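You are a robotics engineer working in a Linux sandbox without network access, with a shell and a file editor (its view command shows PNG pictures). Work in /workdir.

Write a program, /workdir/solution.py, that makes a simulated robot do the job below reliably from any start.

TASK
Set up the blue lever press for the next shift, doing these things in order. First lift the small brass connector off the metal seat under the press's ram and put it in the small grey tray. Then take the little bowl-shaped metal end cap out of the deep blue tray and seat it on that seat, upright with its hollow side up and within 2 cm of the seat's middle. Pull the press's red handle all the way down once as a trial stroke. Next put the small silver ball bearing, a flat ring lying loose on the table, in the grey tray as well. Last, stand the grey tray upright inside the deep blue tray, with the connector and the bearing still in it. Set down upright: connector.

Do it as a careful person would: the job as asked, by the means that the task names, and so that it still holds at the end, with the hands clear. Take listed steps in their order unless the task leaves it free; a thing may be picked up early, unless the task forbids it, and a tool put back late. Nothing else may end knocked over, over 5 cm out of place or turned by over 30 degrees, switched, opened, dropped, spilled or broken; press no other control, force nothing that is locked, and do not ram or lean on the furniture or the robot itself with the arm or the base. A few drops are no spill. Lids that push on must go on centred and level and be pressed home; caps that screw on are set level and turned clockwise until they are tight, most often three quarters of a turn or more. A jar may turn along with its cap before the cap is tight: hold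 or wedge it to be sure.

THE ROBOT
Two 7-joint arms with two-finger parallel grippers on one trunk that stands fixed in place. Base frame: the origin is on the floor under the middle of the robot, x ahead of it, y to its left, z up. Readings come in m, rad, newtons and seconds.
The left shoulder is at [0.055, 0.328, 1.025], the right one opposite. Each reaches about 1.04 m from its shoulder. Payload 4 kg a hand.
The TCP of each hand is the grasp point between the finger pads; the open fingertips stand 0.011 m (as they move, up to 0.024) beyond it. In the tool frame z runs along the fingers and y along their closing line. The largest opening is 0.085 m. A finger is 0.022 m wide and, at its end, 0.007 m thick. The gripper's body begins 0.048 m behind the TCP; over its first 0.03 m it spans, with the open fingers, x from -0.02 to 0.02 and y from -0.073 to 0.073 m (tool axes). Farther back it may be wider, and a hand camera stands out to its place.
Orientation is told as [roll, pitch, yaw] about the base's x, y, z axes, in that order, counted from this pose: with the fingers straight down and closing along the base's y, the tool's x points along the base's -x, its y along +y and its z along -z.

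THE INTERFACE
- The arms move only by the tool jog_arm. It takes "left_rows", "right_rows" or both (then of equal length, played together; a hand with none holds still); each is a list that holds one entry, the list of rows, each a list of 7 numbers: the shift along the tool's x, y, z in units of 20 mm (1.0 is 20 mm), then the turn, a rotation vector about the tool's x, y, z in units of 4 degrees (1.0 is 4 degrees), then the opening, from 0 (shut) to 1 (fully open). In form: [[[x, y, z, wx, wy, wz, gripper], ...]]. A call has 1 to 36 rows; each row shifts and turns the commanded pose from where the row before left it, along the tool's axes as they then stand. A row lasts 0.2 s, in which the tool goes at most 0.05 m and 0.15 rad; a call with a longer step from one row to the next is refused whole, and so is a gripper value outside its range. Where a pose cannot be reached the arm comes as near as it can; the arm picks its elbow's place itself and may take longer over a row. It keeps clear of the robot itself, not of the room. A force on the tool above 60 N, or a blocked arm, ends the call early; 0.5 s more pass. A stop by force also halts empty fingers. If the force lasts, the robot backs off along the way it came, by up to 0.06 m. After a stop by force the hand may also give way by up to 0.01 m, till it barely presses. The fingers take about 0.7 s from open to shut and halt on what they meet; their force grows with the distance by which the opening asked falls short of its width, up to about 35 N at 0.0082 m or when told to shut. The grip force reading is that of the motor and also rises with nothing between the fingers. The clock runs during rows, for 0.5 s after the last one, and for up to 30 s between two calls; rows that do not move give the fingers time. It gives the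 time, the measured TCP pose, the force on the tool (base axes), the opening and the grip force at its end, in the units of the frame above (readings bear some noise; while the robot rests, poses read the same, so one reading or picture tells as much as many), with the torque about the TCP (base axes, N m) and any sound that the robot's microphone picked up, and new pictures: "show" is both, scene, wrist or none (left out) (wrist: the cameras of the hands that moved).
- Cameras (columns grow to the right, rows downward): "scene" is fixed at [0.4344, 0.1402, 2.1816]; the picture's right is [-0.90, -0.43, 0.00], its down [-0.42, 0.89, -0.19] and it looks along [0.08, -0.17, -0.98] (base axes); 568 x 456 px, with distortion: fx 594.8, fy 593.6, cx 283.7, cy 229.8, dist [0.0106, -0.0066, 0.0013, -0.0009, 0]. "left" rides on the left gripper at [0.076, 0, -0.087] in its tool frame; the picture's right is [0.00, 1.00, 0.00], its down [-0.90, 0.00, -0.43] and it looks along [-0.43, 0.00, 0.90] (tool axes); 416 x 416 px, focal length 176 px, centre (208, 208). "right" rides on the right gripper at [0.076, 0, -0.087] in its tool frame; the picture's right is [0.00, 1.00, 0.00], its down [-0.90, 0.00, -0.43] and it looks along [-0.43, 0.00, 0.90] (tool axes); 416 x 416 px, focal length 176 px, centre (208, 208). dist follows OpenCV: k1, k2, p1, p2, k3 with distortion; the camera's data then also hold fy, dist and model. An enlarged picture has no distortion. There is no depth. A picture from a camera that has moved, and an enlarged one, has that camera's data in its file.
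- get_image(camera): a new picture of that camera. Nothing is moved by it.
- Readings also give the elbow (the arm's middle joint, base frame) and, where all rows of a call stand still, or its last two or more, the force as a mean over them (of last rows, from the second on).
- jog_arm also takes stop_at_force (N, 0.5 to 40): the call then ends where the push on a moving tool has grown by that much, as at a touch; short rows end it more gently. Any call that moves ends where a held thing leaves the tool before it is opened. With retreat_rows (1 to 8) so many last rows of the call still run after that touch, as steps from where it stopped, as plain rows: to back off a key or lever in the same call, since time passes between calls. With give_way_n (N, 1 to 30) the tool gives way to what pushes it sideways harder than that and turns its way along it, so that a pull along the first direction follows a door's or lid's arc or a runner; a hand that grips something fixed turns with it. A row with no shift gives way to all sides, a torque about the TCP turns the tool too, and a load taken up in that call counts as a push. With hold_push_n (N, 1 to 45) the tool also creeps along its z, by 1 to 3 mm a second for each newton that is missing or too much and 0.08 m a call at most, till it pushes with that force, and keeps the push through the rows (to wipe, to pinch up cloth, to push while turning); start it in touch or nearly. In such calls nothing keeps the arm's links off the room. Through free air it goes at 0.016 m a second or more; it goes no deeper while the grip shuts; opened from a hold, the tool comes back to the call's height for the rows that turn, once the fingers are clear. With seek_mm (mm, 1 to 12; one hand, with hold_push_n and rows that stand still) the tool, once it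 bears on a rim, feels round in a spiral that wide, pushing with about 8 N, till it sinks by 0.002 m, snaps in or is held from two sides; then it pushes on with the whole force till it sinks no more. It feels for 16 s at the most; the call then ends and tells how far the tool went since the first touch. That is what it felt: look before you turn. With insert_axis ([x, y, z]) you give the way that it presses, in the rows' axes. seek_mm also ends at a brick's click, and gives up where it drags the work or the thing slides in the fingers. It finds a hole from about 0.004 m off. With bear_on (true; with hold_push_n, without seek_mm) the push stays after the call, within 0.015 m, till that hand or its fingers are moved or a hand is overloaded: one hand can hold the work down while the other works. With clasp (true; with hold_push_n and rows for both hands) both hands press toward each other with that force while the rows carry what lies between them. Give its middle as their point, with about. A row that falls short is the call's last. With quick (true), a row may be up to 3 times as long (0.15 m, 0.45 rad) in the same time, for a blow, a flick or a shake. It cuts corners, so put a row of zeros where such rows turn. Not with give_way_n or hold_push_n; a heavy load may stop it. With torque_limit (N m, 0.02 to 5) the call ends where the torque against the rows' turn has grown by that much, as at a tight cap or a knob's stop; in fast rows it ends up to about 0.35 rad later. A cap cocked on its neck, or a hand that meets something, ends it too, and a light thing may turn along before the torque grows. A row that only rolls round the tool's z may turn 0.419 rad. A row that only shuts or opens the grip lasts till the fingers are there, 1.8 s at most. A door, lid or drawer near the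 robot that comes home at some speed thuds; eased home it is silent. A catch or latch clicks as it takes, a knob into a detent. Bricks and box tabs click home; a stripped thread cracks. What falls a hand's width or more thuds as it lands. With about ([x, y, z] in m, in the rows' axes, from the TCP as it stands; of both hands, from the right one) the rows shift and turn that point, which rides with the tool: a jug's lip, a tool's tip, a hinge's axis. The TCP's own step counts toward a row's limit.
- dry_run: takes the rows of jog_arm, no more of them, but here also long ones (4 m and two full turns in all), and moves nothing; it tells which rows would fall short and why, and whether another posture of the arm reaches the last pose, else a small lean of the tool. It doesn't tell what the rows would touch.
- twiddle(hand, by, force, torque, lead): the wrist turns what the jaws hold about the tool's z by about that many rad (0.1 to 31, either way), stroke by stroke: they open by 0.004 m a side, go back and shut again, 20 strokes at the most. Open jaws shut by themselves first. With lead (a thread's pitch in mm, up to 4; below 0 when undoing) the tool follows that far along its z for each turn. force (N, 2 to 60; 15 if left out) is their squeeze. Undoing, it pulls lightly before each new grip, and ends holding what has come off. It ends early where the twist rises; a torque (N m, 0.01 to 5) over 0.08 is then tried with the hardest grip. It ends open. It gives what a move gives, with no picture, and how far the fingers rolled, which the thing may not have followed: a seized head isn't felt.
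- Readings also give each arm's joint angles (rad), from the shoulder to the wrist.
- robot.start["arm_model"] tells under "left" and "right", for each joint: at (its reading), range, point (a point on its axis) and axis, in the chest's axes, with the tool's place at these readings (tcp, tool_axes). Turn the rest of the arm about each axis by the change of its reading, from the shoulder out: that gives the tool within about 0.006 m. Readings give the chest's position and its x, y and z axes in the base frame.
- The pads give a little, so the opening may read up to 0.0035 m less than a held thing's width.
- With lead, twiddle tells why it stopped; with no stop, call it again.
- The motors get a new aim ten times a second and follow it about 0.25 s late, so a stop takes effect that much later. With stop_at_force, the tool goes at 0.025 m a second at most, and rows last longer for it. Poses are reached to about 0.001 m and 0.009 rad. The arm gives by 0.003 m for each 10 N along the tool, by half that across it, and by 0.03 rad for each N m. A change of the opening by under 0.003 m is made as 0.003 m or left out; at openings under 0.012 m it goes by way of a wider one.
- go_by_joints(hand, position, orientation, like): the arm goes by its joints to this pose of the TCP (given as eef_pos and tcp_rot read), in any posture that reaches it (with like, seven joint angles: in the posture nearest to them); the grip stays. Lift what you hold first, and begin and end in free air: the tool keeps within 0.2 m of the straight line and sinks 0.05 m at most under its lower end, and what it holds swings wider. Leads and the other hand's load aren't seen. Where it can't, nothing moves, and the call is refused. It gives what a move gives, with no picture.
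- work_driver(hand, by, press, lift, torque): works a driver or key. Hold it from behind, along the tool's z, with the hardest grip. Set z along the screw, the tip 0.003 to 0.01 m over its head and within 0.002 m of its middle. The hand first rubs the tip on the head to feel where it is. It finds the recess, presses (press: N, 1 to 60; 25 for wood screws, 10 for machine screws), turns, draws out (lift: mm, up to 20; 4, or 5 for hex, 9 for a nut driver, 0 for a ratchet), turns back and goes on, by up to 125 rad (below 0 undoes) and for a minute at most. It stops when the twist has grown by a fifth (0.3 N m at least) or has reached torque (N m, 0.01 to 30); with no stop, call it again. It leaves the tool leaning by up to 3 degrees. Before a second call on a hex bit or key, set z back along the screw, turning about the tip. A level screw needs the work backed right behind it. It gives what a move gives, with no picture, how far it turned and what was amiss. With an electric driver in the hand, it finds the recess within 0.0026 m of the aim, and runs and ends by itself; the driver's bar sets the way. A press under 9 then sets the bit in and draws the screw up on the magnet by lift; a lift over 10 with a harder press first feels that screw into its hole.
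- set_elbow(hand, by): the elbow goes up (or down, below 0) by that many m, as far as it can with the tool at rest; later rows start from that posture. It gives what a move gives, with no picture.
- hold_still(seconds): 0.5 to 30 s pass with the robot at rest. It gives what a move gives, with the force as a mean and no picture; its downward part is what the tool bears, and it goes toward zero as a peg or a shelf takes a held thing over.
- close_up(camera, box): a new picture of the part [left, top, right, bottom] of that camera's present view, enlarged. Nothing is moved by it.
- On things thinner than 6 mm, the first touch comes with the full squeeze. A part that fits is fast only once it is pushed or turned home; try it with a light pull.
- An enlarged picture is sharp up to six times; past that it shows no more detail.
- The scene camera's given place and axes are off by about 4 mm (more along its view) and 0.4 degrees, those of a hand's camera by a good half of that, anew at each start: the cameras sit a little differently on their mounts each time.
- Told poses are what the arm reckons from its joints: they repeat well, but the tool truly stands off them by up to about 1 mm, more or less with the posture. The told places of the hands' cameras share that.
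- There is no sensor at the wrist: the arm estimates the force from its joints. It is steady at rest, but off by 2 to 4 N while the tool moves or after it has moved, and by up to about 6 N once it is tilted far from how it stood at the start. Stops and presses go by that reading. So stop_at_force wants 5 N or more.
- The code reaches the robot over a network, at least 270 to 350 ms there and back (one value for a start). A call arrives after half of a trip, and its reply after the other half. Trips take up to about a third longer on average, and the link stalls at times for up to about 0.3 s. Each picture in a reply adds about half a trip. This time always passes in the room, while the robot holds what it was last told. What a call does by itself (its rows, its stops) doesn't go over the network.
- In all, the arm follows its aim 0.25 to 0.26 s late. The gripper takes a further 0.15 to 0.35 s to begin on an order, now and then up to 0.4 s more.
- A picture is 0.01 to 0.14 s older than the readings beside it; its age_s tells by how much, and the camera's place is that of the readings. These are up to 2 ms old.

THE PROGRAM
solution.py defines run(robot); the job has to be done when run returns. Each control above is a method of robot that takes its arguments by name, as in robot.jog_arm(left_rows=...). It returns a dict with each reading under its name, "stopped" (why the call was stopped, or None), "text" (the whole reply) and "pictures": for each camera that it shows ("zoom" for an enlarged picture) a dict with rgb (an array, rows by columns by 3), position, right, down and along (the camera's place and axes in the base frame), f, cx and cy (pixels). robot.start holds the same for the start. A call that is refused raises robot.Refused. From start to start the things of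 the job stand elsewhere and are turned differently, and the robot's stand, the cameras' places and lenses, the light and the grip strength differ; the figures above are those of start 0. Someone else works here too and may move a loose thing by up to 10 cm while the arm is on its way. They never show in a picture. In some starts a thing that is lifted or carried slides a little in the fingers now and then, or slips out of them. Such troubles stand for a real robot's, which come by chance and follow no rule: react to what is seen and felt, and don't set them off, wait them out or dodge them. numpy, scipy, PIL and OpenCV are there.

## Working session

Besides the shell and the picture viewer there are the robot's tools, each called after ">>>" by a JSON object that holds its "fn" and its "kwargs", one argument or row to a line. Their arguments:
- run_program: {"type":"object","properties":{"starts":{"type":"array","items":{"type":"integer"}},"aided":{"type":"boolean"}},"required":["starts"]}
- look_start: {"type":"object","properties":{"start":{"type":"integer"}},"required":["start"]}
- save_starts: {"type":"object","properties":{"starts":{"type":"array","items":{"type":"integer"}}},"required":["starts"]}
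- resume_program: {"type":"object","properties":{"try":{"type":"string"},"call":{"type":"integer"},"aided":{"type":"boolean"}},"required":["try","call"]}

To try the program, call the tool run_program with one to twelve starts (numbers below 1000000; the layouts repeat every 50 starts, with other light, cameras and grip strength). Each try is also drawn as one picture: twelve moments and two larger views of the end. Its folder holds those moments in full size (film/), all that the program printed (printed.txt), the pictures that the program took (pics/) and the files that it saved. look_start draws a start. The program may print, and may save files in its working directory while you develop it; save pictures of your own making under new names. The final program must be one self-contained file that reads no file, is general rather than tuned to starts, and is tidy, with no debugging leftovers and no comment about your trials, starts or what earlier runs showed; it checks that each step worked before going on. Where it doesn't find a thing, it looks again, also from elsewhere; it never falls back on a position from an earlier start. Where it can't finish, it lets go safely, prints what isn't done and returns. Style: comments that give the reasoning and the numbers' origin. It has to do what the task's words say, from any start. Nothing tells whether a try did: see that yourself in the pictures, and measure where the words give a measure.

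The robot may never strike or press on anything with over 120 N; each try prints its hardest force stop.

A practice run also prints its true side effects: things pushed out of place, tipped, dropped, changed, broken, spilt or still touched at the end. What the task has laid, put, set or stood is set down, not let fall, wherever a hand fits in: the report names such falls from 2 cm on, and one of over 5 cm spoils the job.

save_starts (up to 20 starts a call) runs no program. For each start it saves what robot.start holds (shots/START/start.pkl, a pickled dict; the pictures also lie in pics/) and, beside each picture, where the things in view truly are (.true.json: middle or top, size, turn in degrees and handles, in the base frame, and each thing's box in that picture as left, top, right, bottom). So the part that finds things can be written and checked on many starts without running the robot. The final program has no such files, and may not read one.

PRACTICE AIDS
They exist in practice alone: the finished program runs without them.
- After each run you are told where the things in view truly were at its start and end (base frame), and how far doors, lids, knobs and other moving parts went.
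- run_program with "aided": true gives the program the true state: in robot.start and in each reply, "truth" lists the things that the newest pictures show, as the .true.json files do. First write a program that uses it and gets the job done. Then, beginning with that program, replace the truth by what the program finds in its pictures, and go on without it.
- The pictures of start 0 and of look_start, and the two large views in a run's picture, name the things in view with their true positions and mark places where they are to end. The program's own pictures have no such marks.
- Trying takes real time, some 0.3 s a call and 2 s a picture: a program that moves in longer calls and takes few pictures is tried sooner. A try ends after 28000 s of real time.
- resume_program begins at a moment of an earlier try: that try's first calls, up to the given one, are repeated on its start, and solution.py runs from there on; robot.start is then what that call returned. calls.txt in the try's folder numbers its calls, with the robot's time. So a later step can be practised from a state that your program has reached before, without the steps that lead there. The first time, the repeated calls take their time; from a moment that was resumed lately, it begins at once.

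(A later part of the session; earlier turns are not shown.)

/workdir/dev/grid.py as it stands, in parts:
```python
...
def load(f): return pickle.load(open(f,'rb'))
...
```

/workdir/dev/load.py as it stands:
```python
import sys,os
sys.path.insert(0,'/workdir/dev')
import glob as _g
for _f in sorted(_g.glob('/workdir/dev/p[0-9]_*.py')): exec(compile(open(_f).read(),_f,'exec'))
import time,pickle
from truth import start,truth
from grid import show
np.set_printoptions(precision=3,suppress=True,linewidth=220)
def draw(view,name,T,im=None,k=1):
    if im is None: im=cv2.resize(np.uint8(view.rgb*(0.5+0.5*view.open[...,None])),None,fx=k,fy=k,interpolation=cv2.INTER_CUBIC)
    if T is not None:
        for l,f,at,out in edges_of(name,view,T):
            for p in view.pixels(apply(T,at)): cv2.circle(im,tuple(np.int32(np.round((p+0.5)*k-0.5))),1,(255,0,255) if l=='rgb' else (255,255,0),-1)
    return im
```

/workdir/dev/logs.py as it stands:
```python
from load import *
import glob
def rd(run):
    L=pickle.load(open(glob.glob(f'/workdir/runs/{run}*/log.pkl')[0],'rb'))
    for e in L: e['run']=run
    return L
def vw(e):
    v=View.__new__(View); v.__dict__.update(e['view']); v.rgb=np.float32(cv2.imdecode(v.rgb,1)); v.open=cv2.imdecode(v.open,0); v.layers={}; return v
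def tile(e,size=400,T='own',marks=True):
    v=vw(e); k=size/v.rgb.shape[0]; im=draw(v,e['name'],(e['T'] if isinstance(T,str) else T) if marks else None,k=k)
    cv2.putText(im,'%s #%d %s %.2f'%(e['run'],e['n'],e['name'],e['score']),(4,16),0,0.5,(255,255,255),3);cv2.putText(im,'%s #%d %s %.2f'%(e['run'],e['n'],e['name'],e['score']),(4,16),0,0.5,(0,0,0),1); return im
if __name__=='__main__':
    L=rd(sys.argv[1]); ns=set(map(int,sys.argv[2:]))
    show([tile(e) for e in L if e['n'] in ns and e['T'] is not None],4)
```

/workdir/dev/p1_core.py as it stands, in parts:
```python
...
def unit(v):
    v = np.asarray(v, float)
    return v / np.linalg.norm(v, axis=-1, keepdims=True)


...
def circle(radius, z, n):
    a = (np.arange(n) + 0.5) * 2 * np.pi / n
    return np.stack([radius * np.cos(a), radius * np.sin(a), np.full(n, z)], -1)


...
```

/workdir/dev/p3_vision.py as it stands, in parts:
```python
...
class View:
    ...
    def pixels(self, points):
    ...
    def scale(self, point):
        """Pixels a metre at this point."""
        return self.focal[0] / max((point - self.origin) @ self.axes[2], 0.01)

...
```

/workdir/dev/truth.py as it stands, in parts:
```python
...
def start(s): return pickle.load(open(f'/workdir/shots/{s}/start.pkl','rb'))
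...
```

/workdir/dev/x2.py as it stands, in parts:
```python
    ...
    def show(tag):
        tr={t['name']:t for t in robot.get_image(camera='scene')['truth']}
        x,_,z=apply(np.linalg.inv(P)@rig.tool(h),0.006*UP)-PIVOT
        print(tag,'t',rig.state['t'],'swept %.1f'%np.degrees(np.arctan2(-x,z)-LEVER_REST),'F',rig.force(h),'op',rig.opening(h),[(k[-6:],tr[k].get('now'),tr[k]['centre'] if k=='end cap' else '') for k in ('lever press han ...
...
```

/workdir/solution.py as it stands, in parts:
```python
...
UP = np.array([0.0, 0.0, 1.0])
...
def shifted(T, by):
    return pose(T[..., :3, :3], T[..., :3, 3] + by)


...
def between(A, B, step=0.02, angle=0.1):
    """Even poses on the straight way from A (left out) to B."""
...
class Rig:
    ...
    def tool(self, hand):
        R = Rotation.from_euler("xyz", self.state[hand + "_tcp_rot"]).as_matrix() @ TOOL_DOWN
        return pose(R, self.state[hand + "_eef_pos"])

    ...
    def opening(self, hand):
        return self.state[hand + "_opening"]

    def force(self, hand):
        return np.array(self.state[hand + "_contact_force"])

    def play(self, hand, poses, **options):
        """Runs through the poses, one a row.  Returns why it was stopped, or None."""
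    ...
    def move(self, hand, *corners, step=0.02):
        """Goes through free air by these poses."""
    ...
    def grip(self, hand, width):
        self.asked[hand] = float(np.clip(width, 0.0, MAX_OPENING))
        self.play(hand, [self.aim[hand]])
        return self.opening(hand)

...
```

```bash
cd /workdir; head -n 75 runs/009_start15/printed.txt | cut -c1-230; echo ======; head -n 75 runs/009_start2/printed.txt | cut -c1-230
```

```text
mount {'left': array([ 0.0011, -0.0007,  0.0016]), 'right': array([-0.0014, -0.0007,  0.0006])}
   #7 t11 see press     scene  s0.68 v1.00 [0.7863 0.444  0.    ] err   6.3  14.0
#7 t11 [18s] hunt blue
   #8 t11 see blue      scene  s0.70 v1.00 [0.4465 0.213  0.75  ] 
   #8 t11 see blue      scene  s0.00 v0.00 None 
#8 t11 [23s] hunt grey
   #9 t11 see grey      scene  s0.62 v1.00 [0.4781 0.6681 0.75  ] err   5.1  16.1 yaw -0.7 dz 0
   #9 t11 see grey      scene  s0.13 v0.70 [0.7556 0.4578 0.81  ] err 282.6 -194.2 yaw 21.0 dz 60
#9 t11 [35s] peek [0.7863 0.444  0.81  ]
   #13 t32 see seat      leftz  s0.50 v1.00 [0.7822 0.428  0.    ] err   2.2  -2.0
   #14 t32 see connector leftz  s0.53 v1.00 [0.7956 0.4142 0.81  ] err   2.6  -1.8 dz 0
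#14 t32 [60s] hunt cap
   #17 t42 see cap       scene  s0.39 v1.00 [0.4534 0.1748 0.757 ] err  -0.6   1.8 dz 0
   #18 t42 see cap       scenez s0.64 v1.00 [0.4548 0.1719 0.757 ] err   0.8  -1.1 dz 0
#18 t42 [83s] hunt bearing
   #19 t42 see bearing   scene  s0.16 v0.27 [0.9552 0.8284 0.75  ] err 669.2 411.4 dz 0
   #20 t42 see bearing   scenez s0.13 v0.42 [0.9529 0.8298 0.75  ] err 666.9 412.8 dz 0
   #21 t42 see bearing   scenez s0.14 v0.46 [0.9519 0.8324 0.75  ] err 665.9 415.4 dz 0
   #21 t42 see bearing   scenez s0.00 v0.00 None 
   #22 t42 see bearing   scenez s0.07 v0.06 [0.7905 0.8068 0.75  ] err 504.5 389.8 dz 0
   #22 t42 see bearing   scenez s0.06 v1.00 [0.7224 0.5559 0.79  ] err 436.4 138.9 dz 40
   #23 t42 see bearing   scenez s0.08 v0.06 [0.6131 0.646  0.75  ] err 327.1 229.0 dz 0
   #24 t42 see bearing   scenez s0.08 v0.06 [0.9382 0.3488 0.75  ] err 652.2 -68.2 dz 0
   #24 t42 see bearing   scenez s0.00 v0.00 None 
#24 t42 [98s] peek [0.9551 0.8285 0.75  ]
   #29 t66 see bearing   left   s0.01 v0.40 [0.9392 0.6209 0.75  ] err 653.2 203.9 dz 0
#29 t66 [115s] peek [0.9636 0.7894 0.75  ]
   #32 t70 see bearing   left   s0.00 v0.00 [0.7392 0.7541 0.75  ] err 453.2 337.1 dz 0
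#32 t70 [121s] peek [0.994  0.8189 0.75  ]
   #35 t73 see bearing   left   s0.00 v0.00 [0.9349 0.6057 0.75  ] err 648.9 188.7 dz 0
#35 t73 [126s] peek [0.916  0.8201 0.75  ]
   #38 t77 see bearing   left   s0.01 v0.19 [0.902  0.6672 0.75  ] err 616.0 250.2 dz 0
#38 t77 [132s] peek [0.9244 0.7809 0.75  ]
   #41 t80 see bearing   left   s0.00 v0.00 [0.7    0.7457 0.75  ] err 414.0 328.7 dz 0
   #42 t80 see bearing   scenez s0.07 v0.06 [0.681  0.8463 0.75  ] err 395.0 429.3 dz 0
   #42 t80 see bearing   scenez s0.00 v0.00 None 
#42 t80 [140s] peek [1.0024 0.7783 0.75  ]
   #45 t86 see bearing   left   s0.01 v0.21 [0.9474 0.5777 0.75  ] err 661.4 160.7 dz 0
#45 t86 [147s] peek [0.8849 0.846  0.75  ]
   #48 t89 see bearing   left   s0.01 v0.33 [0.8534 0.7031 0.75  ] err 567.4 286.1 dz 0
#48 t89 [152s] peek [0.954  0.7505 0.75  ]
   #51 t93 see bearing   left   s0.00 v0.00 [0.7304 0.7161 0.75  ] err 444.4 299.1 dz 0
   #51 t93 see bearing   left   s0.00 v0.00 None 
   #52 t93 see bearing   scenez s0.08 v0.06 [0.6456 0.7329 0.75  ] err 359.6 315.9 dz 0
   #52 t93 see bearing   scenez s0.09 v0.50 [0.7852 0.4116 0.81  ] err 499.2  -5.4 dz 60
#52 t93 [160s] peek [0.9928 0.7394 0.75  ]
   #55 t98 see bearing   left   s0.01 v0.02 [0.9071 0.5596 0.75  ] err 621.1 142.6 dz 0
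#55 t98 [165s] peek [0.8589 0.8149 0.75  ]
   #58 t103 see bearing   left   s0.01 v0.17 [0.7888 0.673  0.75  ] err 502.8 256.0 dz 0
#58 t103 [172s] peek [0.9624 0.7114 0.75  ]
   #61 t107 see bearing   left   s0.00 v0.00 [0.8294 0.827  0.75  ] err 543.4 410.0 dz 0
   #61 t107 see bearing   left   s0.01 v0.35 [0.842  0.5692 0.79  ] err 556.0 152.2 dz 40
   #62 t107 see bearing   scenez s0.08 v0.06 [0.9711 0.2035 0.75  ] err 685.1 -213.5 dz 0
   #62 t107 see bearing   scenez s0.17 v0.48 [0.7925 0.4044 0.81  ] err 506.5 -12.6 dz 60
#62 t107 [181s] peek [1.0013 0.7003 0.75  ]
   #65 t112 see bearing   left   s0.00 v0.00 [0.7734 0.697  0.75  ] err 487.4 280.0 dz 0
   #65 t112 see bearing   left   s0.03 v0.06 [0.8572 0.5466 0.79  ] err 571.2 129.6 dz 40
   #66 t112 see bearing   scenez s0.08 v0.06 [0.4887 0.5469 0.75  ] err 202.7 129.9 dz 0
#66 t112 [189s] peek [0.9782 0.6661 0.75  ]
   #69 t118 see bearing   left   s0.00 v0.00 [0.8468 0.8114 0.75  ] err 560.8 394.4 dz 0
   #69 t118 see bearing   left   s0.00 v0.04 [0.8255 0.551  0.79  ] err 539.5 134.0 dz 40
   #70 t118 see bearing   scenez s0.08 v0.06 [0.5782 0.7345 0.75  ] err 292.2 317.5 dz 0
   #70 t118 see bearing   scenez s0.00 v0.00 None 
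   #71 t118 see bearing   scenez s0.08 v0.06 [0.6479 0.2302 0.75  ] err 361.9 -186.8 dz 0
   #71 t118 see bearing   scenez s0.08 v0.06 [0.7157 0.5737 0.79  ] err 429.7 156.7 dz 40
grey: the bearing was not found; looking again
#71 t118 [199s] withdraw 
#71 t118 [199s] hunt bearing
   #76 t135 see bearing   scene  s0.17 v0.27 [0.9552 0.8284 0.75  ] err 669.2 411.4 dz 0
   #77 t135 see bearing   scenez s0.14 v0.42 [0.9529 0.8298 0.75  ] err 666.9 412.8 dz 0
   #78 t135 see bearing   scenez s0.14 v0.46 [0.9519 0.8324 0.75  ] err 665.9 415.4 dz 0
   #78 t135 see bearing   scenez s0.00 v0.00 None 
   #79 t135 see bearing   scenez s0.07 v0.06 [0.791  0.8067 0.75  ] err 505.0 389.7 dz 0
   #79 t135 see bearing   scenez s0.06 v1.00 [0.7224 0.5559 0.79  ] err 436.4 138.9 dz 40
   #80 t135 see bearing   scenez s0.08 v0.06 [0.6101 0.6466 0.75  ] err 324.1 229.6 dz 0
======
mount {'left': array([-0.0008, -0.0004, -0.0012]), 'right': array([ 0.0029, -0.0036, -0.006 ])}
   #7 t11 see press     scene  s0.71 v1.00 [ 0.8225 -0.2099  0.    ] err   2.5   2.1
   #7 t11 see press     scene  s0.14 v0.71 [1.1052 0.1091 0.    ] err 285.2 321.1
#7 t11 [18s] hunt blue
   #8 t11 see blue      scene  s0.72 v1.00 [ 0.447  -0.1209  0.75  ] 
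   #8 t11 see blue      scene  s0.00 v0.00 None 
#8 t11 [23s] hunt grey
   #9 t11 see grey      scene  s0.57 v1.00 [0.8979 0.1377 0.75  ] err   3.9   2.7 yaw 0.3 dz 0
   #9 t11 see grey      scene  s0.12 v0.53 [ 0.8572 -0.1919  0.81  ] err -36.8 -326.9 yaw 62.0 dz 60
#9 t11 [38s] peek [ 0.8225 -0.2099  0.81  ]
   #14 t36 see seat      leftz  s0.55 v1.00 [ 0.8205 -0.2132  0.    ] err   0.5  -1.2
   #15 t36 see connector leftz  s0.53 v1.00 [ 0.8204 -0.2137  0.81  ] err   0.4  -1.7 dz 0
#15 t36 [67s] hunt cap
   #19 t48 see cap       scene  s0.39 v1.00 [ 0.4283 -0.1043  0.757 ] err   1.3   1.7 dz 0
   #20 t48 see cap       scenez s0.66 v1.00 [ 0.4265 -0.1039  0.757 ] err  -0.5   2.1 dz 0
#20 t48 [93s] hunt bearing
   #21 t48 see bearing   scene  s0.24 v1.00 [0.6498 0.1915 0.75  ] err  -0.2  -0.5 dz 0
   #22 t48 see bearing   scenez s0.76 v1.00 [0.6498 0.1927 0.75  ] err  -0.2   0.7 dz 0
#22 t48 [99s] take grey left lean 45u cost 5.6 final False
   #27 t65 see grey      leftz  s0.62 v0.67 [0.894  0.1337 0.75  ] err   0.0  -1.3 yaw 0.2 dz 0
   #29 t69 see grey      leftz  s0.60 v0.70 [0.894  0.1333 0.75  ] err   0.0  -1.7 yaw 0.5 dz 0
   #31 t73 jog_arm left [0.8497, 0.071, 0.8042] F [2.3, -0.2, -1.3] op 0.036 
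   #32 shut: 0.0168 [ 0.7  0.  -0.4]
#33 t76 [131s] put grey left lean 45u cost 5.6 final False
   #34 t79 jog_arm left [0.735, 0.0813, 0.8777] F [1.8, -0.8, -0.4] op 0.0 stopped in row 12 (left hand): the held thing left the tool; the commanded pose is now the measured one
grey: the left hand was stopped: stopped in row 12 (left hand): the held thing left the tool; the commanded pose is now the measured one; looking again
#34 t79 [137s] withdraw 
   #36 t81 see grey      scenez s0.65 v0.66 [0.827  0.1213 0.75  ] err  -0.0   0.3 yaw 0.3 dz 0
#36 t81 [143s] take grey left lean 30u cost 5.5 final False
   #40 t87 see grey      leftz  s0.66 v0.78 [0.8268 0.1189 0.75  ] err  -0.2  -2.1 yaw 0.7 dz 0
   #42 t90 see grey      leftz  s0.66 v0.75 [0.827 0.119 0.75 ] err   0.0  -2.0 yaw 0.5 dz 0
   #44 t94 jog_arm left [0.7637, 0.0759, 0.8065] F [1.0, -1.7, -1.0] op 0.036 
   #45 shut: 0.0168 [ 0.3 -1.3 -0.5]
#46 t98 [172s] put grey left lean 30u cost 5.5 final False
   #48 t102 see grey      scene  s0.12 v0.93 [0.923 0.184 0.75 ] err 317.0 115.0 yaw 51.9 dz -118
   #50 t112 jog_arm left [0.5326, 0.0935, 0.8177] F [0.5, 0.0, 2.4] op 0.0168 
   #51 t113 jog_arm left [0.5325, 0.0936, 0.8177] F [0.8, -0.6, 1.2] op 0.0168 stopped in row 4 (left hand): the force on the tool changed by as much as was asked; the commanded pose now lies on the row's line, as far along as th
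   #52 t115 jog_arm left [0.5326, 0.0937, 0.8177] F [0.6, -0.9, 0.8] op 0.0168 stopped in row 4 (left hand): the force on the tool changed by as much as was asked; the commanded pose now lies on the row's line, as far along as th
   #56 t120 see grey      leftz  s0.71 v0.83 [0.6049 0.0674 0.75  ] err  -1.1  -0.6 yaw 0.5 dz 0
#56 t120 [217s] take connector left lean 60u cost 3.0 final True
   #61 t130 see connector leftz  s0.52 v1.00 [ 0.8205 -0.2136  0.81  ] err   0.5  -1.6 dz 0
   #63 t134 see connector leftz  s0.60 v1.00 [ 0.8202 -0.2134  0.81  ] err   0.2  -1.4 dz 0
   #65 t138 jog_arm left [0.8145, -0.2093, 0.8435] F [2.3, -1.7, 0.0] op 0.0316 
   #66 shut: 0.0116 [ 2.1 -1.9  0.2]
#67 t141 [254s] put connector left lean 60u cost 3.0 final True
   #70 t146 see grey      leftz  s0.50 v0.31 [0.6053 0.0683 0.75  ] err  -0.7   0.3 yaw 0.9 dz 0
   #72 t152 jog_arm left [0.6016, 0.0528, 0.8006] F [2.8, 0.1, 0.8] op 0.0112 
   #73 t155 jog_arm left [0.6016, 0.0527, 0.7908] F [2.6, -1.1, 2.3] op 0.0112 stopped in row 9 (left hand): the force on the tool changed by as much as was asked; the commanded pose now lies on the row's line, as far along as th
   #77 t160 see connector leftz  s0.53 v1.00 [0.5993 0.0464 0.757 ] err  -0.7  -0.6 dz 0
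#77 t160 [300s] take cap right lean 0d cost 4.2 final False
   #85 t183 see cap       rightz s0.61 v1.00 [ 0.4266 -0.1058  0.757 ] err  -0.4   0.2 dz 0
   #87 t188 see cap       rightz s0.56 v1.00 [ 0.4272 -0.1053  0.757 ] err   0.2   0.7 dz 0
   #89 t192 jog_arm right [0.4271, -0.1048, 0.7884] F [0.9, 0.2, -0.5] op 0.0559 
   #90 shut: 0.0376 [ 0.7  0.3 -0.5]
#91 t196 [358s] put cap right lean 0d cost 4.2 final False
   #96 t211 jog_arm right [0.6667, -0.413, 0.7913] F [0.9, 1.0, 0.4] op 0.0 stopped in row 7 (right hand): the held thing left the tool; the commanded pose is now the measured one
cap: the right hand was stopped: stopped in row 7 (right hand): the held thing left the tool; the commanded pose is now the measured one; looking again
#96 t211 [396s] withdraw 
   #99 t214 see cap       scenez s0.03 v0.26 [ 0.6722 -0.3892  0.75  ] err   4.2  23.8 dz 0
#99 t214 [407s] hunt cap
   #103 t226 see cap       scene  s0.45 v1.00 [ 0.6647 -0.4104  0.75  ] err  -3.3   2.6 dz 0
   #104 t226 see cap       scenez s0.65 v1.00 [ 0.6668 -0.4113  0.75  ] err  -1.2   1.7 dz 0
   #104 t226 see cap       scenez s0.00 v0.00 None 
#104 t226 [453s] take cap right lean 55u cost 1.2 final True
   #111 t249 see cap       rightz s0.65 v1.00 [ 0.6674 -0.4123  0.75  ] err  -0.6   0.7 dz 0
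   #113 t253 see cap       rightz s0.65 v1.00 [ 0.6677 -0.4124  0.75  ] err  -0.3   0.6 dz 0
   #115 t257 jog_arm right [0.6616, -0.4037, 0.7804] F [-2.1, -0.3, 2.0] op 0.0559 
   #116 shut: 0.0372 [-2.6 -0.6  1.8]
#117 t261 [535s] put cap right lean 55u cost 1.2 final True
   #120 t267 see seat      rightz s0.43 v0.39 [ 0.8183 -0.2108  0.    ] err  -1.7   1.2
   #121 t267 see cap       rightz s0.53 v0.84 [ 0.8007 -0.1984  0.8367] err  -0.3   0.6 dz -1
   in hand: slid [-0.3069  0.849   1.001 ] err [-0.6317  0.681  -0.2978] tilt 0
   #123 t274 jog_arm right [0.8094, -0.2056, 0.849] F [-2.0, 1.0, 0.6] op 0.0372 
   #124 t276 jog_arm right [0.8096, -0.2057, 0.8396] F [-1.0, 2.5, 4.1] op 0.0372 
   #128 t282 see seat      rightz s0.61 v0.81 [ 0.8193 -0.212   0.    ] err  -0.7   0.0
```

View /workdir/runs/009_start2/film.png

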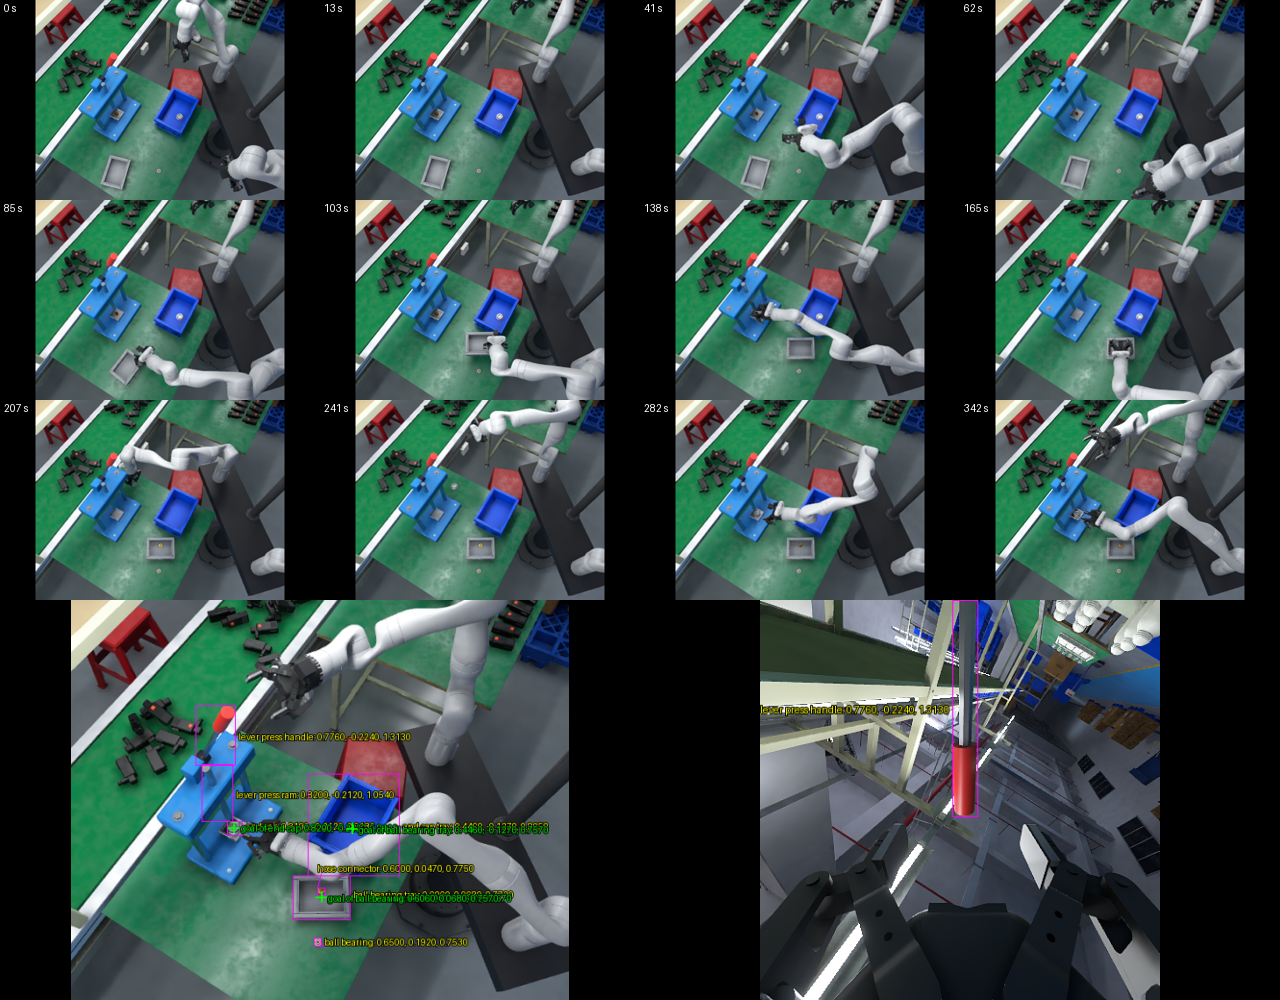

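```bash
cd /workdir; grep -v "see bearing\|peek" runs/009_start15/printed.txt | sed -n 14,62p | cut -c1-260; grep -n "see bearing" runs/009_start15/printed.txt | awk '{ if (substr($7,2)+0>0.25) print }' | head; tail -n 9 runs/009_start0/calls.txt | cut -c1-420;  tail -n 5 runs/009_start2/calls.txt | cut -c1-420
```

```text
#18 t42 [83s] hunt bearing
grey: the bearing was not found; looking again
#71 t118 [199s] withdraw 
#71 t118 [199s] hunt bearing
grey: the bearing was not found; looking again
#128 t202 [330s] withdraw 
#128 t202 [330s] hunt bearing
grey: the bearing was not found; looking again
#185 t291 [477s] withdraw 
#185 t291 [477s] hunt bearing
grey: the bearing was not found; looking again
#242 t379 [629s] withdraw 
#242 t379 [629s] hunt bearing
grey: the bearing was not found; looking again
#299 t469 [775s] withdraw 
#299 t469 [775s] hunt bearing
#305 t485 [802s] take connector left lean 60u cost 2.6 final True
   #311 t499 see connector leftz  s0.56 v1.00 [0.7955 0.4143 0.81  ] err   2.5  -1.7 dz 0
   #313 t503 see connector leftz  s0.55 v1.00 [0.7949 0.4145 0.81  ] err   1.9  -1.5 dz 0
   #315 t507 jog_arm left [0.7899, 0.411, 0.8432] F [-0.9, -1.0, 0.9] op 0.0321 
   #316 shut: 0.0116 [-0.6  1.2  2.3]
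#317 t510 [838s] put connector left lean 60u cost 2.6 final True
   #320 t517 see grey      leftz  s0.48 v0.31 [0.4746 0.6504 0.75  ] err   1.6  -1.6 yaw -0.6 dz 0
   #322 t523 jog_arm left [0.4797, 0.6648, 0.8004] F [-2.0, 0.1, 0.0] op 0.0116 
   #323 t526 jog_arm left [0.4795, 0.6648, 0.7902] F [-1.0, -0.1, -0.2] op 0.0116 stopped in row 9 (left hand): the force on the tool changed by as much as was asked; the commanded pose now lies on the row's line, as far along as th
   #327 t532 see connector leftz  s0.48 v1.00 [0.482  0.6691 0.757 ] err   2.0  -0.9 dz 0
#327 t532 [884s] take cap left lean 10u cost 3.9 final False
   #333 t544 see cap       leftz  s0.64 v1.00 [0.4543 0.1704 0.757 ] err   0.3  -2.6 dz 0
   #335 t549 see cap       leftz  s0.62 v1.00 [0.4542 0.1706 0.757 ] err   0.2  -2.4 dz 0
   #337 t554 jog_arm left [0.4541, 0.1734, 0.7893] F [1.9, 0.3, 0.9] op 0.0564 
   #338 shut: 0.0368 [1.4 0.1 1.1]
#339 t558 [925s] put cap left lean 10u cost 3.9 final False
   #340 t560 jog_arm left [0.4545, 0.1749, 0.9075] F [2.3, 0.3, 0.5] op 0.0 stopped in row 9 (left hand): the held thing left the tool; the commanded pose is now the measured one
cap: the left hand was stopped: stopped in row 9 (left hand): the held thing left the tool; the commanded pose is now the measured one; looking again
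#340 t560 [931s] withdraw 
   #342 t562 see cap       scenez s0.04 v0.22 [0.4441 0.1475 0.757 ] err -13.9 -64.5 TILT 180 dz 0
#342 t562 [937s] hunt cap
   #347 t577 see cap       scene  s0.32 v1.00 [0.4589 0.2108 0.757 ] err   0.9  -1.2 TILT 180 dz 0
   #348 t577 see cap       scenez s0.19 v1.00 [0.4589 0.2125 0.757 ] err   0.9   0.5 TILT 180 dz 0
   #349 t577 see cap       scenez s0.19 v1.00 [0.4587 0.2126 0.757 ] err   0.7   0.6 TILT 180 dz 0
   #350 t577 see cap       scenez s0.19 v1.00 [0.4589 0.2127 0.757 ] err   0.9   0.7 TILT 180 dz 0
   #350 t577 see cap       scenez s0.00 v0.00 None 
   #351 t577 see cap       scenez s0.19 v1.00 [0.4588 0.2124 0.757 ] err   0.8   0.4 TILT 180 dz 0
   #352 t577 see cap       scenez s0.19 v1.00 [0.4589 0.2125 0.757 ] err   0.9   0.5 TILT 180 dz 0
   #352 t577 see cap       scenez s0.00 v0.00 None 
   #353 t577 see cap       scenez s0.06 v1.00 [0.5986 0.1486 0.75  ] err 140.6 -63.4 TILT 180 dz -7
   #353 t577 see cap       scenez s0.00 v0.00 None 
   #354 t577 see cap       scenez s0.06 v0.78 [0.5621 0.3193 0.75  ] err 104.1 107.3 TILT 180 dz -7
   #355 t577 see cap       scenez s0.16 v0.68 [0.5199 0.5803 0.757 ] err  61.9 368.3 TILT 180 dz 0
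284:   #305 t485 see bearing   scenez s0.75 v1.00 [0.287  0.4165 0.75  ] err   1.0  -0.5 dz 0
108 260.1 s go_by_joints
109 262.0 s go_by_joints
110 262.4 s close_up
111 263.6 s close_up
112 266.9 s jog_arm
113 268.4 s jog_arm
114 272.1 s go_by_joints
115 275.5 s go_by_joints
116 279.0 s go_by_joints
143 323.3 s jog_arm
144 327.1 s go_by_joints
145 330.7 s go_by_joints
146 334.4 s go_by_joints
147 341.8 s go_by_joints
```

```bash
cd /workdir/dev; python - <<'E'
from logs import *
L=rd('009_start15'); print(len(L))
e=[e for e in L if e['n']==19][0]; a=tile(e,700,marks=False); print(e['truth']['bearing'])
v=vw(e); p=v.pixels(np.array([0.286,0.417,0.753]))*700/456; cv2.circle(a,tuple(np.int32(p)),14,(255,0,0),1)
e=[e for e in L if e['n']==1142][0]; b=tile(e,700,marks=False)
show([a,b],2)
E
```

```text
594
{'name': 'ball bearing', 'centre': [0.286, 0.417, 0.753], 'size': [0.021, 0.021, 0.007], 'yaw': -72.0, 'tilt': 0, 'foot_top_z': [0.75, 0.757]}
```

View /workdir/m.png

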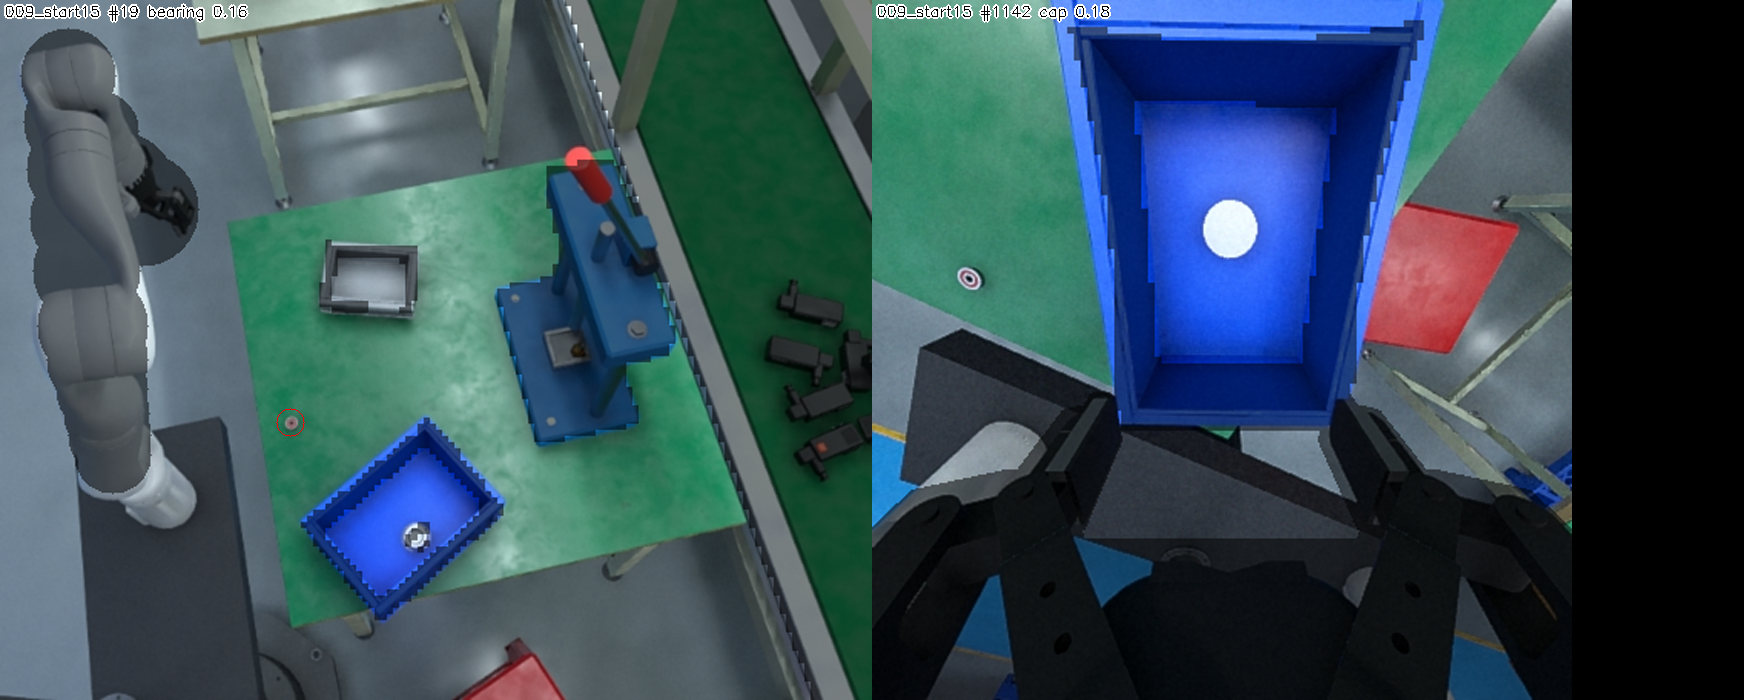

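```bash
cd /workdir/dev; cat x2.py | head -40; python - <<'E'
from logs import *
L=rd('009_start15'); c=np.array([0.458,0.212,0.765]); out=[]
for e in L:
    if e['name']=='cap' and e['n']>345 and e['n']<460 and e['cam'] in('left','right','scenez'):
        v=vw(e); d=unit(v.origin-c); out.append((d[2],e['n'],e['cam'],v))
out.sort(key=lambda o:o[0]); T=[];seen=set()
for el,n,cam,v in out:
    p=v.pixels(c); r=0.045*v.scale(c)
    if n in seen or not (r<p[0]<v.rgb.shape[1]-r and r<p[1]<v.rgb.shape[0]-r): continue
    seen.add(n); im=cv2.resize(np.uint8(v.rgb[int(p[1]-r):int(p[1]+r),int(p[0]-r):int(p[0]+r)]),(260,260),interpolation=cv2.INTER_CUBIC)
    cv2.putText(im,'%d %s el%.0f'%(n,cam,np.degrees(np.arcsin(el))),(3,14),0,0.5,(255,255,0),1); T.append(im)
show(T[:12],6)
E
```

```text
import pickle
np.set_printoptions(precision=4,suppress=True,linewidth=200)
def run(robot):
    st=pickle.load(open('/workdir/shots/0/start.pkl','rb'))
    print([k for k in robot.start])
    class R: pass
    r=R(); r.start={**st,**robot.start}
    rig=Rig(r); rig.robot=robot; h='right'; rig.asked[h]=0
    P=standing([0.8818,-0.0192,0.0]); T=rig.tool(h)
    z=T[:3,2]
    best=min(((turn(side*UP)@[np.cos(dip),0,-np.sin(dip)],0.0,f) for side in np.radians([-75,-60,-45,45,60,75]) for dip in np.radians([-15,0,15]) for f in (1,-1)),key=lambda s:np.abs(stroke_poses(P,*s,np.array([LEVER_REST]))[0]-T).sum())
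    print(best)
    arc=lambda *d: stroke_poses(P,*best,LEVER_REST+np.radians(np.arange(*d)))
    def show(tag):
        tr={t['name']:t for t in robot.get_image(camera='scene')['truth']}
        x,_,z=apply(np.linalg.inv(P)@rig.tool(h),0.006*UP)-PIVOT
        print(tag,'t',rig.state['t'],'swept %.1f'%np.degrees(np.arctan2(-x,z)-LEVER_REST),'F',rig.force(h),'op',rig.opening(h),[(k[-6:],tr[k].get('now'),tr[k]['centre'] if k=='end cap' else '') for k in ('lever press handle','lever press ram','end cap') if k in tr],[l for l in rig.state['text'].split('\n') if 'heard' in l])
    rig.play(h,arc(2,69,2)); show('68')
    at=68
    for top in (72,73,74,75,76,77,78,79,80):
        rig.play(h,arc(at+0.5,top+0.1,0.5)); show('down %.1f'%top)
        rig.play(h,arc(66,top,1.0)[::-1]); at=66; show('   up')
    for i in range(3):
        rig.state=robot.hold_still(seconds=10); show('wait')
```

View /workdir/m.png

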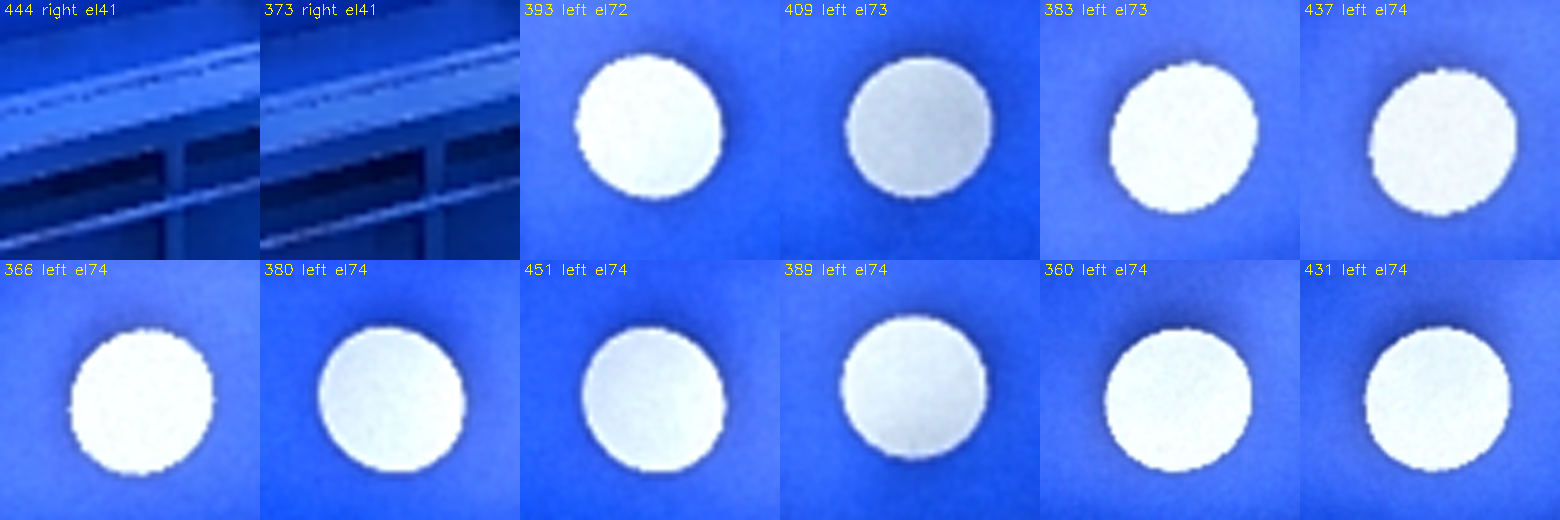

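```bash
cd /workdir/dev; cat > x3.py <<'E'

import pickle
np.set_printoptions(precision=4,suppress=True,linewidth=200)
def run(robot):
    st=pickle.load(open('/workdir/shots/2/start.pkl','rb'))
    class R: pass
    r=R(); r.start={**st,**robot.start}
    rig=Rig(r); rig.robot=robot; h='right'; rig.asked[h]=0.056
    T0=rig.tool(h)
    def tr():
        t={t['name']:t for t in robot.get_image(camera=h)['truth']}.get('end cap')
        return t and (t['centre'],t['foot_top_z'],t['tilt'])
    for tip in (14,12,10,8,7,6,5,4,2):
        rig.move(h,shifted(T0,(0.757+tip/1000+0.0231-T0[2,3])*UP),step=0.004)
        o=rig.grip(h,0); print('tip',tip,'op',o,rig.force(h),'gf',rig.state[h+'_gripper_force'],'z',rig.tool(h)[2,3]); rig.grip(h,0.058)
    for tip in (8,2):
        low=shifted(T0,(0.757+tip/1000+0.0231-T0[2,3])*UP)
        rig.move(h,low,step=0.004); rig.grip(h,0)
        rig.move(h,shifted(low,0.01*UP),step=0.003)
        for i in range(5):
            print('tip',tip,'t',rig.state['t'],rig.opening(h),tr(),rig.state['stopped']); rig.state=robot.hold_still(seconds=4)
        rig.play(h,between(rig.aim[h],low,0.003)); rig.grip(h,0.058)
E
cat p[1-4]_*.py x3.py > ../solution.py
```

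```text
(no output)
```

>>> {"fn": "resume_program", "kwargs": {
  "try": "009_start2",
  "call": 89,
  "aided": true
}}

```text
start 2: the program ran to its end; ended at 310 s after 59 calls; force stops 0; side effects: none; picture: runs/010_start2/film.png
truly, at the start (base frame, m): hose connector middle [0.82, -0.212, 0.828], turned -45.0 degrees; ball bearing tray inside top [0.894, 0.135, 0.757], turned -119.0 degrees; end cap middle [0.427, -0.106, 0.765], turned -137.0 degrees; lever press nest top [0.82, -0.212, 0.81], turned -135.0 degrees; lever press handle middle [0.776, -0.224, 1.313], turned to -0.0 degrees (shut 0.0, open 80.0); ball bearing middle [0.65, 0.192, 0.753], turned -20.0 degrees; ball bearing tray middle [0.894, 0.135, 0.772], turned -119.0 degrees; end cap tray inside top [0.446, -0.127, 0.757], turned -134.0 degrees; end cap tray middle [0.446, -0.127, 0.805], turned -134.0 degrees
truly, at the end (base frame, m): hose connector middle [0.6, 0.047, 0.775], turned -118.0 degrees; ball bearing tray inside top [0.606, 0.068, 0.757], turned 165.0 degrees; end cap middle [0.431, -0.105, 0.765], turned -145.0 degrees; lever press nest top [0.82, -0.212, 0.81], turned -135.0 degrees; lever press handle middle [0.776, -0.224, 1.313], turned to -0.0 degrees (shut 0.0, open 80.0); ball bearing middle [0.65, 0.192, 0.753], turned -20.0 degrees; ball bearing tray middle [0.606, 0.068, 0.772], turned 165.0 degrees; end cap tray inside top [0.446, -0.127, 0.757], turned -134.0 degrees; end cap tray middle [0.446, -0.127, 0.805], turned -134.0 degrees
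truly, parts that move: lever press handle turns from 0 (shut) to 80 (open) degrees: -0 at the start, -0 to -0 on the way, -0 at the end; lever press ram slides from 0 (shut) to 80 (open) mm: -0 at the start, -0 to -0 on the way, -0 at the end
tip 14 op 0.0 [-0.8  0.2  3.7] gf 23.3 z 0.7956
tip 12 op 0.0 [-0.7  0.7  7. ] gf 21.7 z 0.7955
tip 10 op 0.0 [-0.1  0.1 10.9] gf 22.0 z 0.7956
tip 8 op 0.0 [ 0.7  0.6 14.7] gf 22.1 z 0.7956
tip 7 op 0.0 [-0.6 -1.6 24.8] gf 22.0 z 0.7955
tip 6 op 0.0372 [1.3 0.1 2.1] gf 31.7 z 0.7879
tip 5 op 0.0372 [ 0.2 -0.2  3. ] gf 31.6 z 0.7872
tip 4 op 0.0376 [0.6 0.4 3.7] gf 31.7 z 0.787
tip 2 op 0.0376 [1.1 1.1 7.9] gf 31.2 z 0.7866
tip 8 t 245.2 0.0367 ([0.432, -0.106, 0.775], [0.767, 0.783], 0) None
tip 8 t 250.5 0.0367 ([0.432, -0.106, 0.775], [0.767, 0.783], 0) None
tip 8 t 255.7 0.0367 ([0.432, -0.106, 0.775], [0.767, 0.783], 0) None
tip 8 t 261.0 0.0367 ([0.432, -0.106, 0.775], [0.767, 0.783], 0) None
tip 8 t 266.3 0.0367 ([0.432, -0.106, 0.775], [0.767, 0.783], 0) None
tip 2 t 279.7 0.0376 ([0.431, -0.106, 0.77], [0.762, 0.778], 0) None
tip 2 t 284.9 0.0376 ([0.431, -0.106, 0.77], [0.762, 0.778], 0) None
tip 2 t 290.2 0.0372 ([0.431, -0.106, 0.77], [0.762, 0.778], 0) None
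tip 2 t 295.5 0.0372 ([0.431, -0.106, 0.77], [0.762, 0.778], 0) None
tip 2 t 300.7 0.0372 ([0.431, -0.106, 0.77], [0.762, 0.778], 0) None
```

```bash
cd /workdir; tail -n 60 runs/010_start2/calls.txt | head -32 | tr '\n' ';'; cd dev; cat > x3.py <<'E'

import pickle
np.set_printoptions(precision=4,suppress=True,linewidth=200)
def run(robot):
    st=pickle.load(open('/workdir/shots/2/start.pkl','rb'))
    class R: pass
    r=R(); r.start={**st,**robot.start}
    rig=Rig(r); rig.robot=robot; h='right'; rig.asked[h]=0.056
    T0=rig.tool(h); print(T0)
    def tr():
        t={t['name']:t for t in robot.get_image(camera=h)['truth']}.get('end cap')
        return t and (t['centre'],t['foot_top_z'],t['tilt'])
    for tip in (1,3,5,7,8,9,10,12):
        rig.move(h,shifted(T0,(0.757+tip/1000+0.0231-T0[2,3])*UP),step=0.004)
        print('tip',tip,'before',rig.opening(h),'z %.4f'%rig.tool(h)[2,3],'Fz',rig.force(h)[2])
        for w in (0.048,0.044,0.040,0.036,0.032,0):
            o=rig.grip(h,w); print('    ask',w,'op',o,'Fz',rig.force(h)[2],'gf',rig.state[h+'_gripper_force'],'z %.4f'%rig.tool(h)[2,3],rig.state['stopped'] or '')
        print('    ',tr()); rig.grip(h,0.058)
E
cat p[1-4]_*.py x3.py > ../solution.py
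```

```text
89 191.9 s jog_arm;90 193.1 s jog_arm;91 195.3 s jog_arm;92 197.2 s jog_arm;93 198.2 s jog_arm;94 199.8 s jog_arm;95 202.6 s jog_arm;96 203.7 s jog_arm;97 205.2 s jog_arm;98 207.5 s jog_arm;99 208.4 s jog_arm;100 210.2 s jog_arm;101 212.6 s jog_arm;102 213.6 s jog_arm;103 214.6 s jog_arm;104 216.5 s jog_arm;105 219.0 s jog_arm;106 220.1 s jog_arm;107 221.3 s jog_arm;108 223.4 s jog_arm;109 225.1 s jog_arm;110 226.0 s jog_arm;111 228.1 s jog_arm;112 229.6 s jog_arm;113 230.6 s jog_arm;114 232.7 s jog_arm;115 234.7 s jog_arm;116 235.7 s jog_arm;117 237.8 s jog_arm;118 239.9 s jog_arm;119 241.1 s jog_arm;120 243.6 s jog_arm;
```

>>> {"fn": "resume_program", "kwargs": {
  "try": "009_start2",
  "call": 89,
  "aided": true
}}

```text
start 2: the program ran to its end; ended at 287 s after 72 calls; force stops 0; side effects: none; picture: runs/011_start2/film.png
truly, at the start (base frame, m): hose connector middle [0.82, -0.212, 0.828], turned -45.0 degrees; ball bearing tray inside top [0.894, 0.135, 0.757], turned -119.0 degrees; end cap middle [0.427, -0.106, 0.765], turned -137.0 degrees; lever press nest top [0.82, -0.212, 0.81], turned -135.0 degrees; lever press handle middle [0.776, -0.224, 1.313], turned to -0.0 degrees (shut 0.0, open 80.0); ball bearing middle [0.65, 0.192, 0.753], turned -20.0 degrees; ball bearing tray middle [0.894, 0.135, 0.772], turned -119.0 degrees; end cap tray inside top [0.446, -0.127, 0.757], turned -134.0 degrees; end cap tray middle [0.446, -0.127, 0.805], turned -134.0 degrees
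truly, at the end (base frame, m): hose connector middle [0.6, 0.047, 0.775], turned -118.0 degrees; ball bearing tray inside top [0.606, 0.068, 0.757], turned 165.0 degrees; end cap middle [0.43, -0.105, 0.765], turned -145.0 degrees; lever press nest top [0.82, -0.212, 0.81], turned -135.0 degrees; lever press handle middle [0.776, -0.224, 1.313], turned to -0.0 degrees (shut 0.0, open 80.0); ball bearing middle [0.65, 0.192, 0.753], turned -20.0 degrees; ball bearing tray middle [0.606, 0.068, 0.772], turned 165.0 degrees; end cap tray inside top [0.446, -0.127, 0.757], turned -134.0 degrees; end cap tray middle [0.446, -0.127, 0.805], turned -134.0 degrees
truly, parts that move: lever press handle turns from 0 (shut) to 80 (open) degrees: -0 at the start, -0 to -0 on the way, -0 at the end
44 op 0.0444 Fz 1.7 gf 0.0 z 0.7832 
    ask 0.04 op 0.0432 Fz 9.2 gf 10.4 z 0.7839 
    ask 0.036 op 0.0376 Fz 9.6 gf 18.9 z 0.7864 
    ask 0.032 op 0.0376 Fz 9.6 gf 18.3 z 0.7864 
    ask 0 op 0.0376 Fz 9.6 gf 30.9 z 0.7864 
     ([0.43, -0.105, 0.765], [0.757, 0.773], 0)
tip 5 before 0.0588 z 0.7845 Fz 0.7
    ask 0.048 op 0.0488 Fz 0.6 gf 0.1 z 0.7846 
    ask 0.044 op 0.0449 Fz 0.7 gf 0.0 z 0.7846 
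    ask 0.04 op 0.0408 Fz 1.4 gf 0.7 z 0.7849 
    ask 0.036 op 0.0376 Fz 5.4 gf 17.0 z 0.7865 
    ask 0.032 op 0.0376 Fz 5.3 gf 17.4 z 0.7865 
    ask 0 op 0.0376 Fz 5.9 gf 31.4 z 0.7865 
     ([0.43, -0.105, 0.765], [0.757, 0.773], 0)
tip 7 before 0.0588 z 0.7867 Fz 1.1
    ask 0.048 op 0.0488 Fz 1.1 gf 0.0 z 0.7867 
    ask 0.044 op 0.0449 Fz 1.1 gf 0.0 z 0.7867 
    ask 0.04 op 0.0396 Fz 1.1 gf 0.1 z 0.7867 
    ask 0.036 op 0.0372 Fz 1.1 gf 17.6 z 0.7867 
    ask 0.032 op 0.0372 Fz 1.2 gf 18.3 z 0.7867 
    ask 0 op 0.0372 Fz 1.2 gf 30.9 z 0.7868 
     ([0.43, -0.105, 0.765], [0.757, 0.773], 0)
tip 8 before 0.0585 z 0.7879 Fz 0.0
    ask 0.048 op 0.0485 Fz 0.0 gf 0.0 z 0.7879 
    ask 0.044 op 0.0449 Fz 0.1 gf 0.1 z 0.7879 
    ask 0.04 op 0.0408 Fz 0.1 gf 0.0 z 0.7879 
    ask 0.036 op 0.0367 Fz 0.1 gf 0.2 z 0.7880 
    ask 0.032 op 0.0367 Fz 0.1 gf 16.9 z 0.7880 
    ask 0 op 0.0367 Fz 0.1 gf 31.2 z 0.7880 
     ([0.43, -0.105, 0.765], [0.757, 0.773], 0)
tip 9 before 0.058 z 0.7892 Fz 0.0
    ask 0.048 op 0.0479 Fz 0.0 gf 0.1 z 0.7893 
    ask 0.044 op 0.044 Fz 0.1 gf 0.1 z 0.7893 
    ask 0.04 op 0.0399 Fz 0.0 gf 0.1 z 0.7893 
    ask 0.036 op 0.0364 Fz 0.2 gf 1.0 z 0.7893 
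    ask 0.032 op 0.0364 Fz 0.0 gf 17.1 z 0.7893 
    ask 0 op 0.0364 Fz 0.0 gf 31.3 z 0.7893 
     ([0.43, -0.105, 0.765], [0.757, 0.773], 0)
tip 10 before 0.0585 z 0.7893 Fz 0.0
    ask 0.048 op 0.0485 Fz -0.3 gf 0.0 z 0.7903 
    ask 0.044 op 0.0444 Fz -0.4 gf 0.1 z 0.7903 
    ask 0.04 op 0.0405 Fz -0.3 gf 0.0 z 0.7903 
    ask 0.036 op 0.0364 Fz -0.4 gf 0.1 z 0.7903 
    ask 0.032 op 0.036 Fz -0.3 gf 17.6 z 0.7903 
    ask 0 op 0.036 Fz -0.4 gf 31.2 z 0.7903 
     ([0.43, -0.105, 0.765], [0.757, 0.773], 0)
tip 12 before 0.058 z 0.7915 Fz -0.6
    ask 0.048 op 0.0479 Fz -0.6 gf 0.0 z 0.7916 
    ask 0.044 op 0.044 Fz -0.4 gf 0.0 z 0.7916 
    ask 0.04 op 0.0399 Fz -0.5 gf 0.0 z 0.7916 
    ask 0.036 op 0.036 Fz -0.5 gf 0.0 z 0.7916 
    ask 0.032 op 0.0352 Fz -0.5 gf 17.6 z 0.7916 
    ask 0 op 0.0352 Fz -0.5 gf 31.0 z 0.7916 
     ([0.43, -0.105, 0.765], [0.757, 0.773], 0)
```

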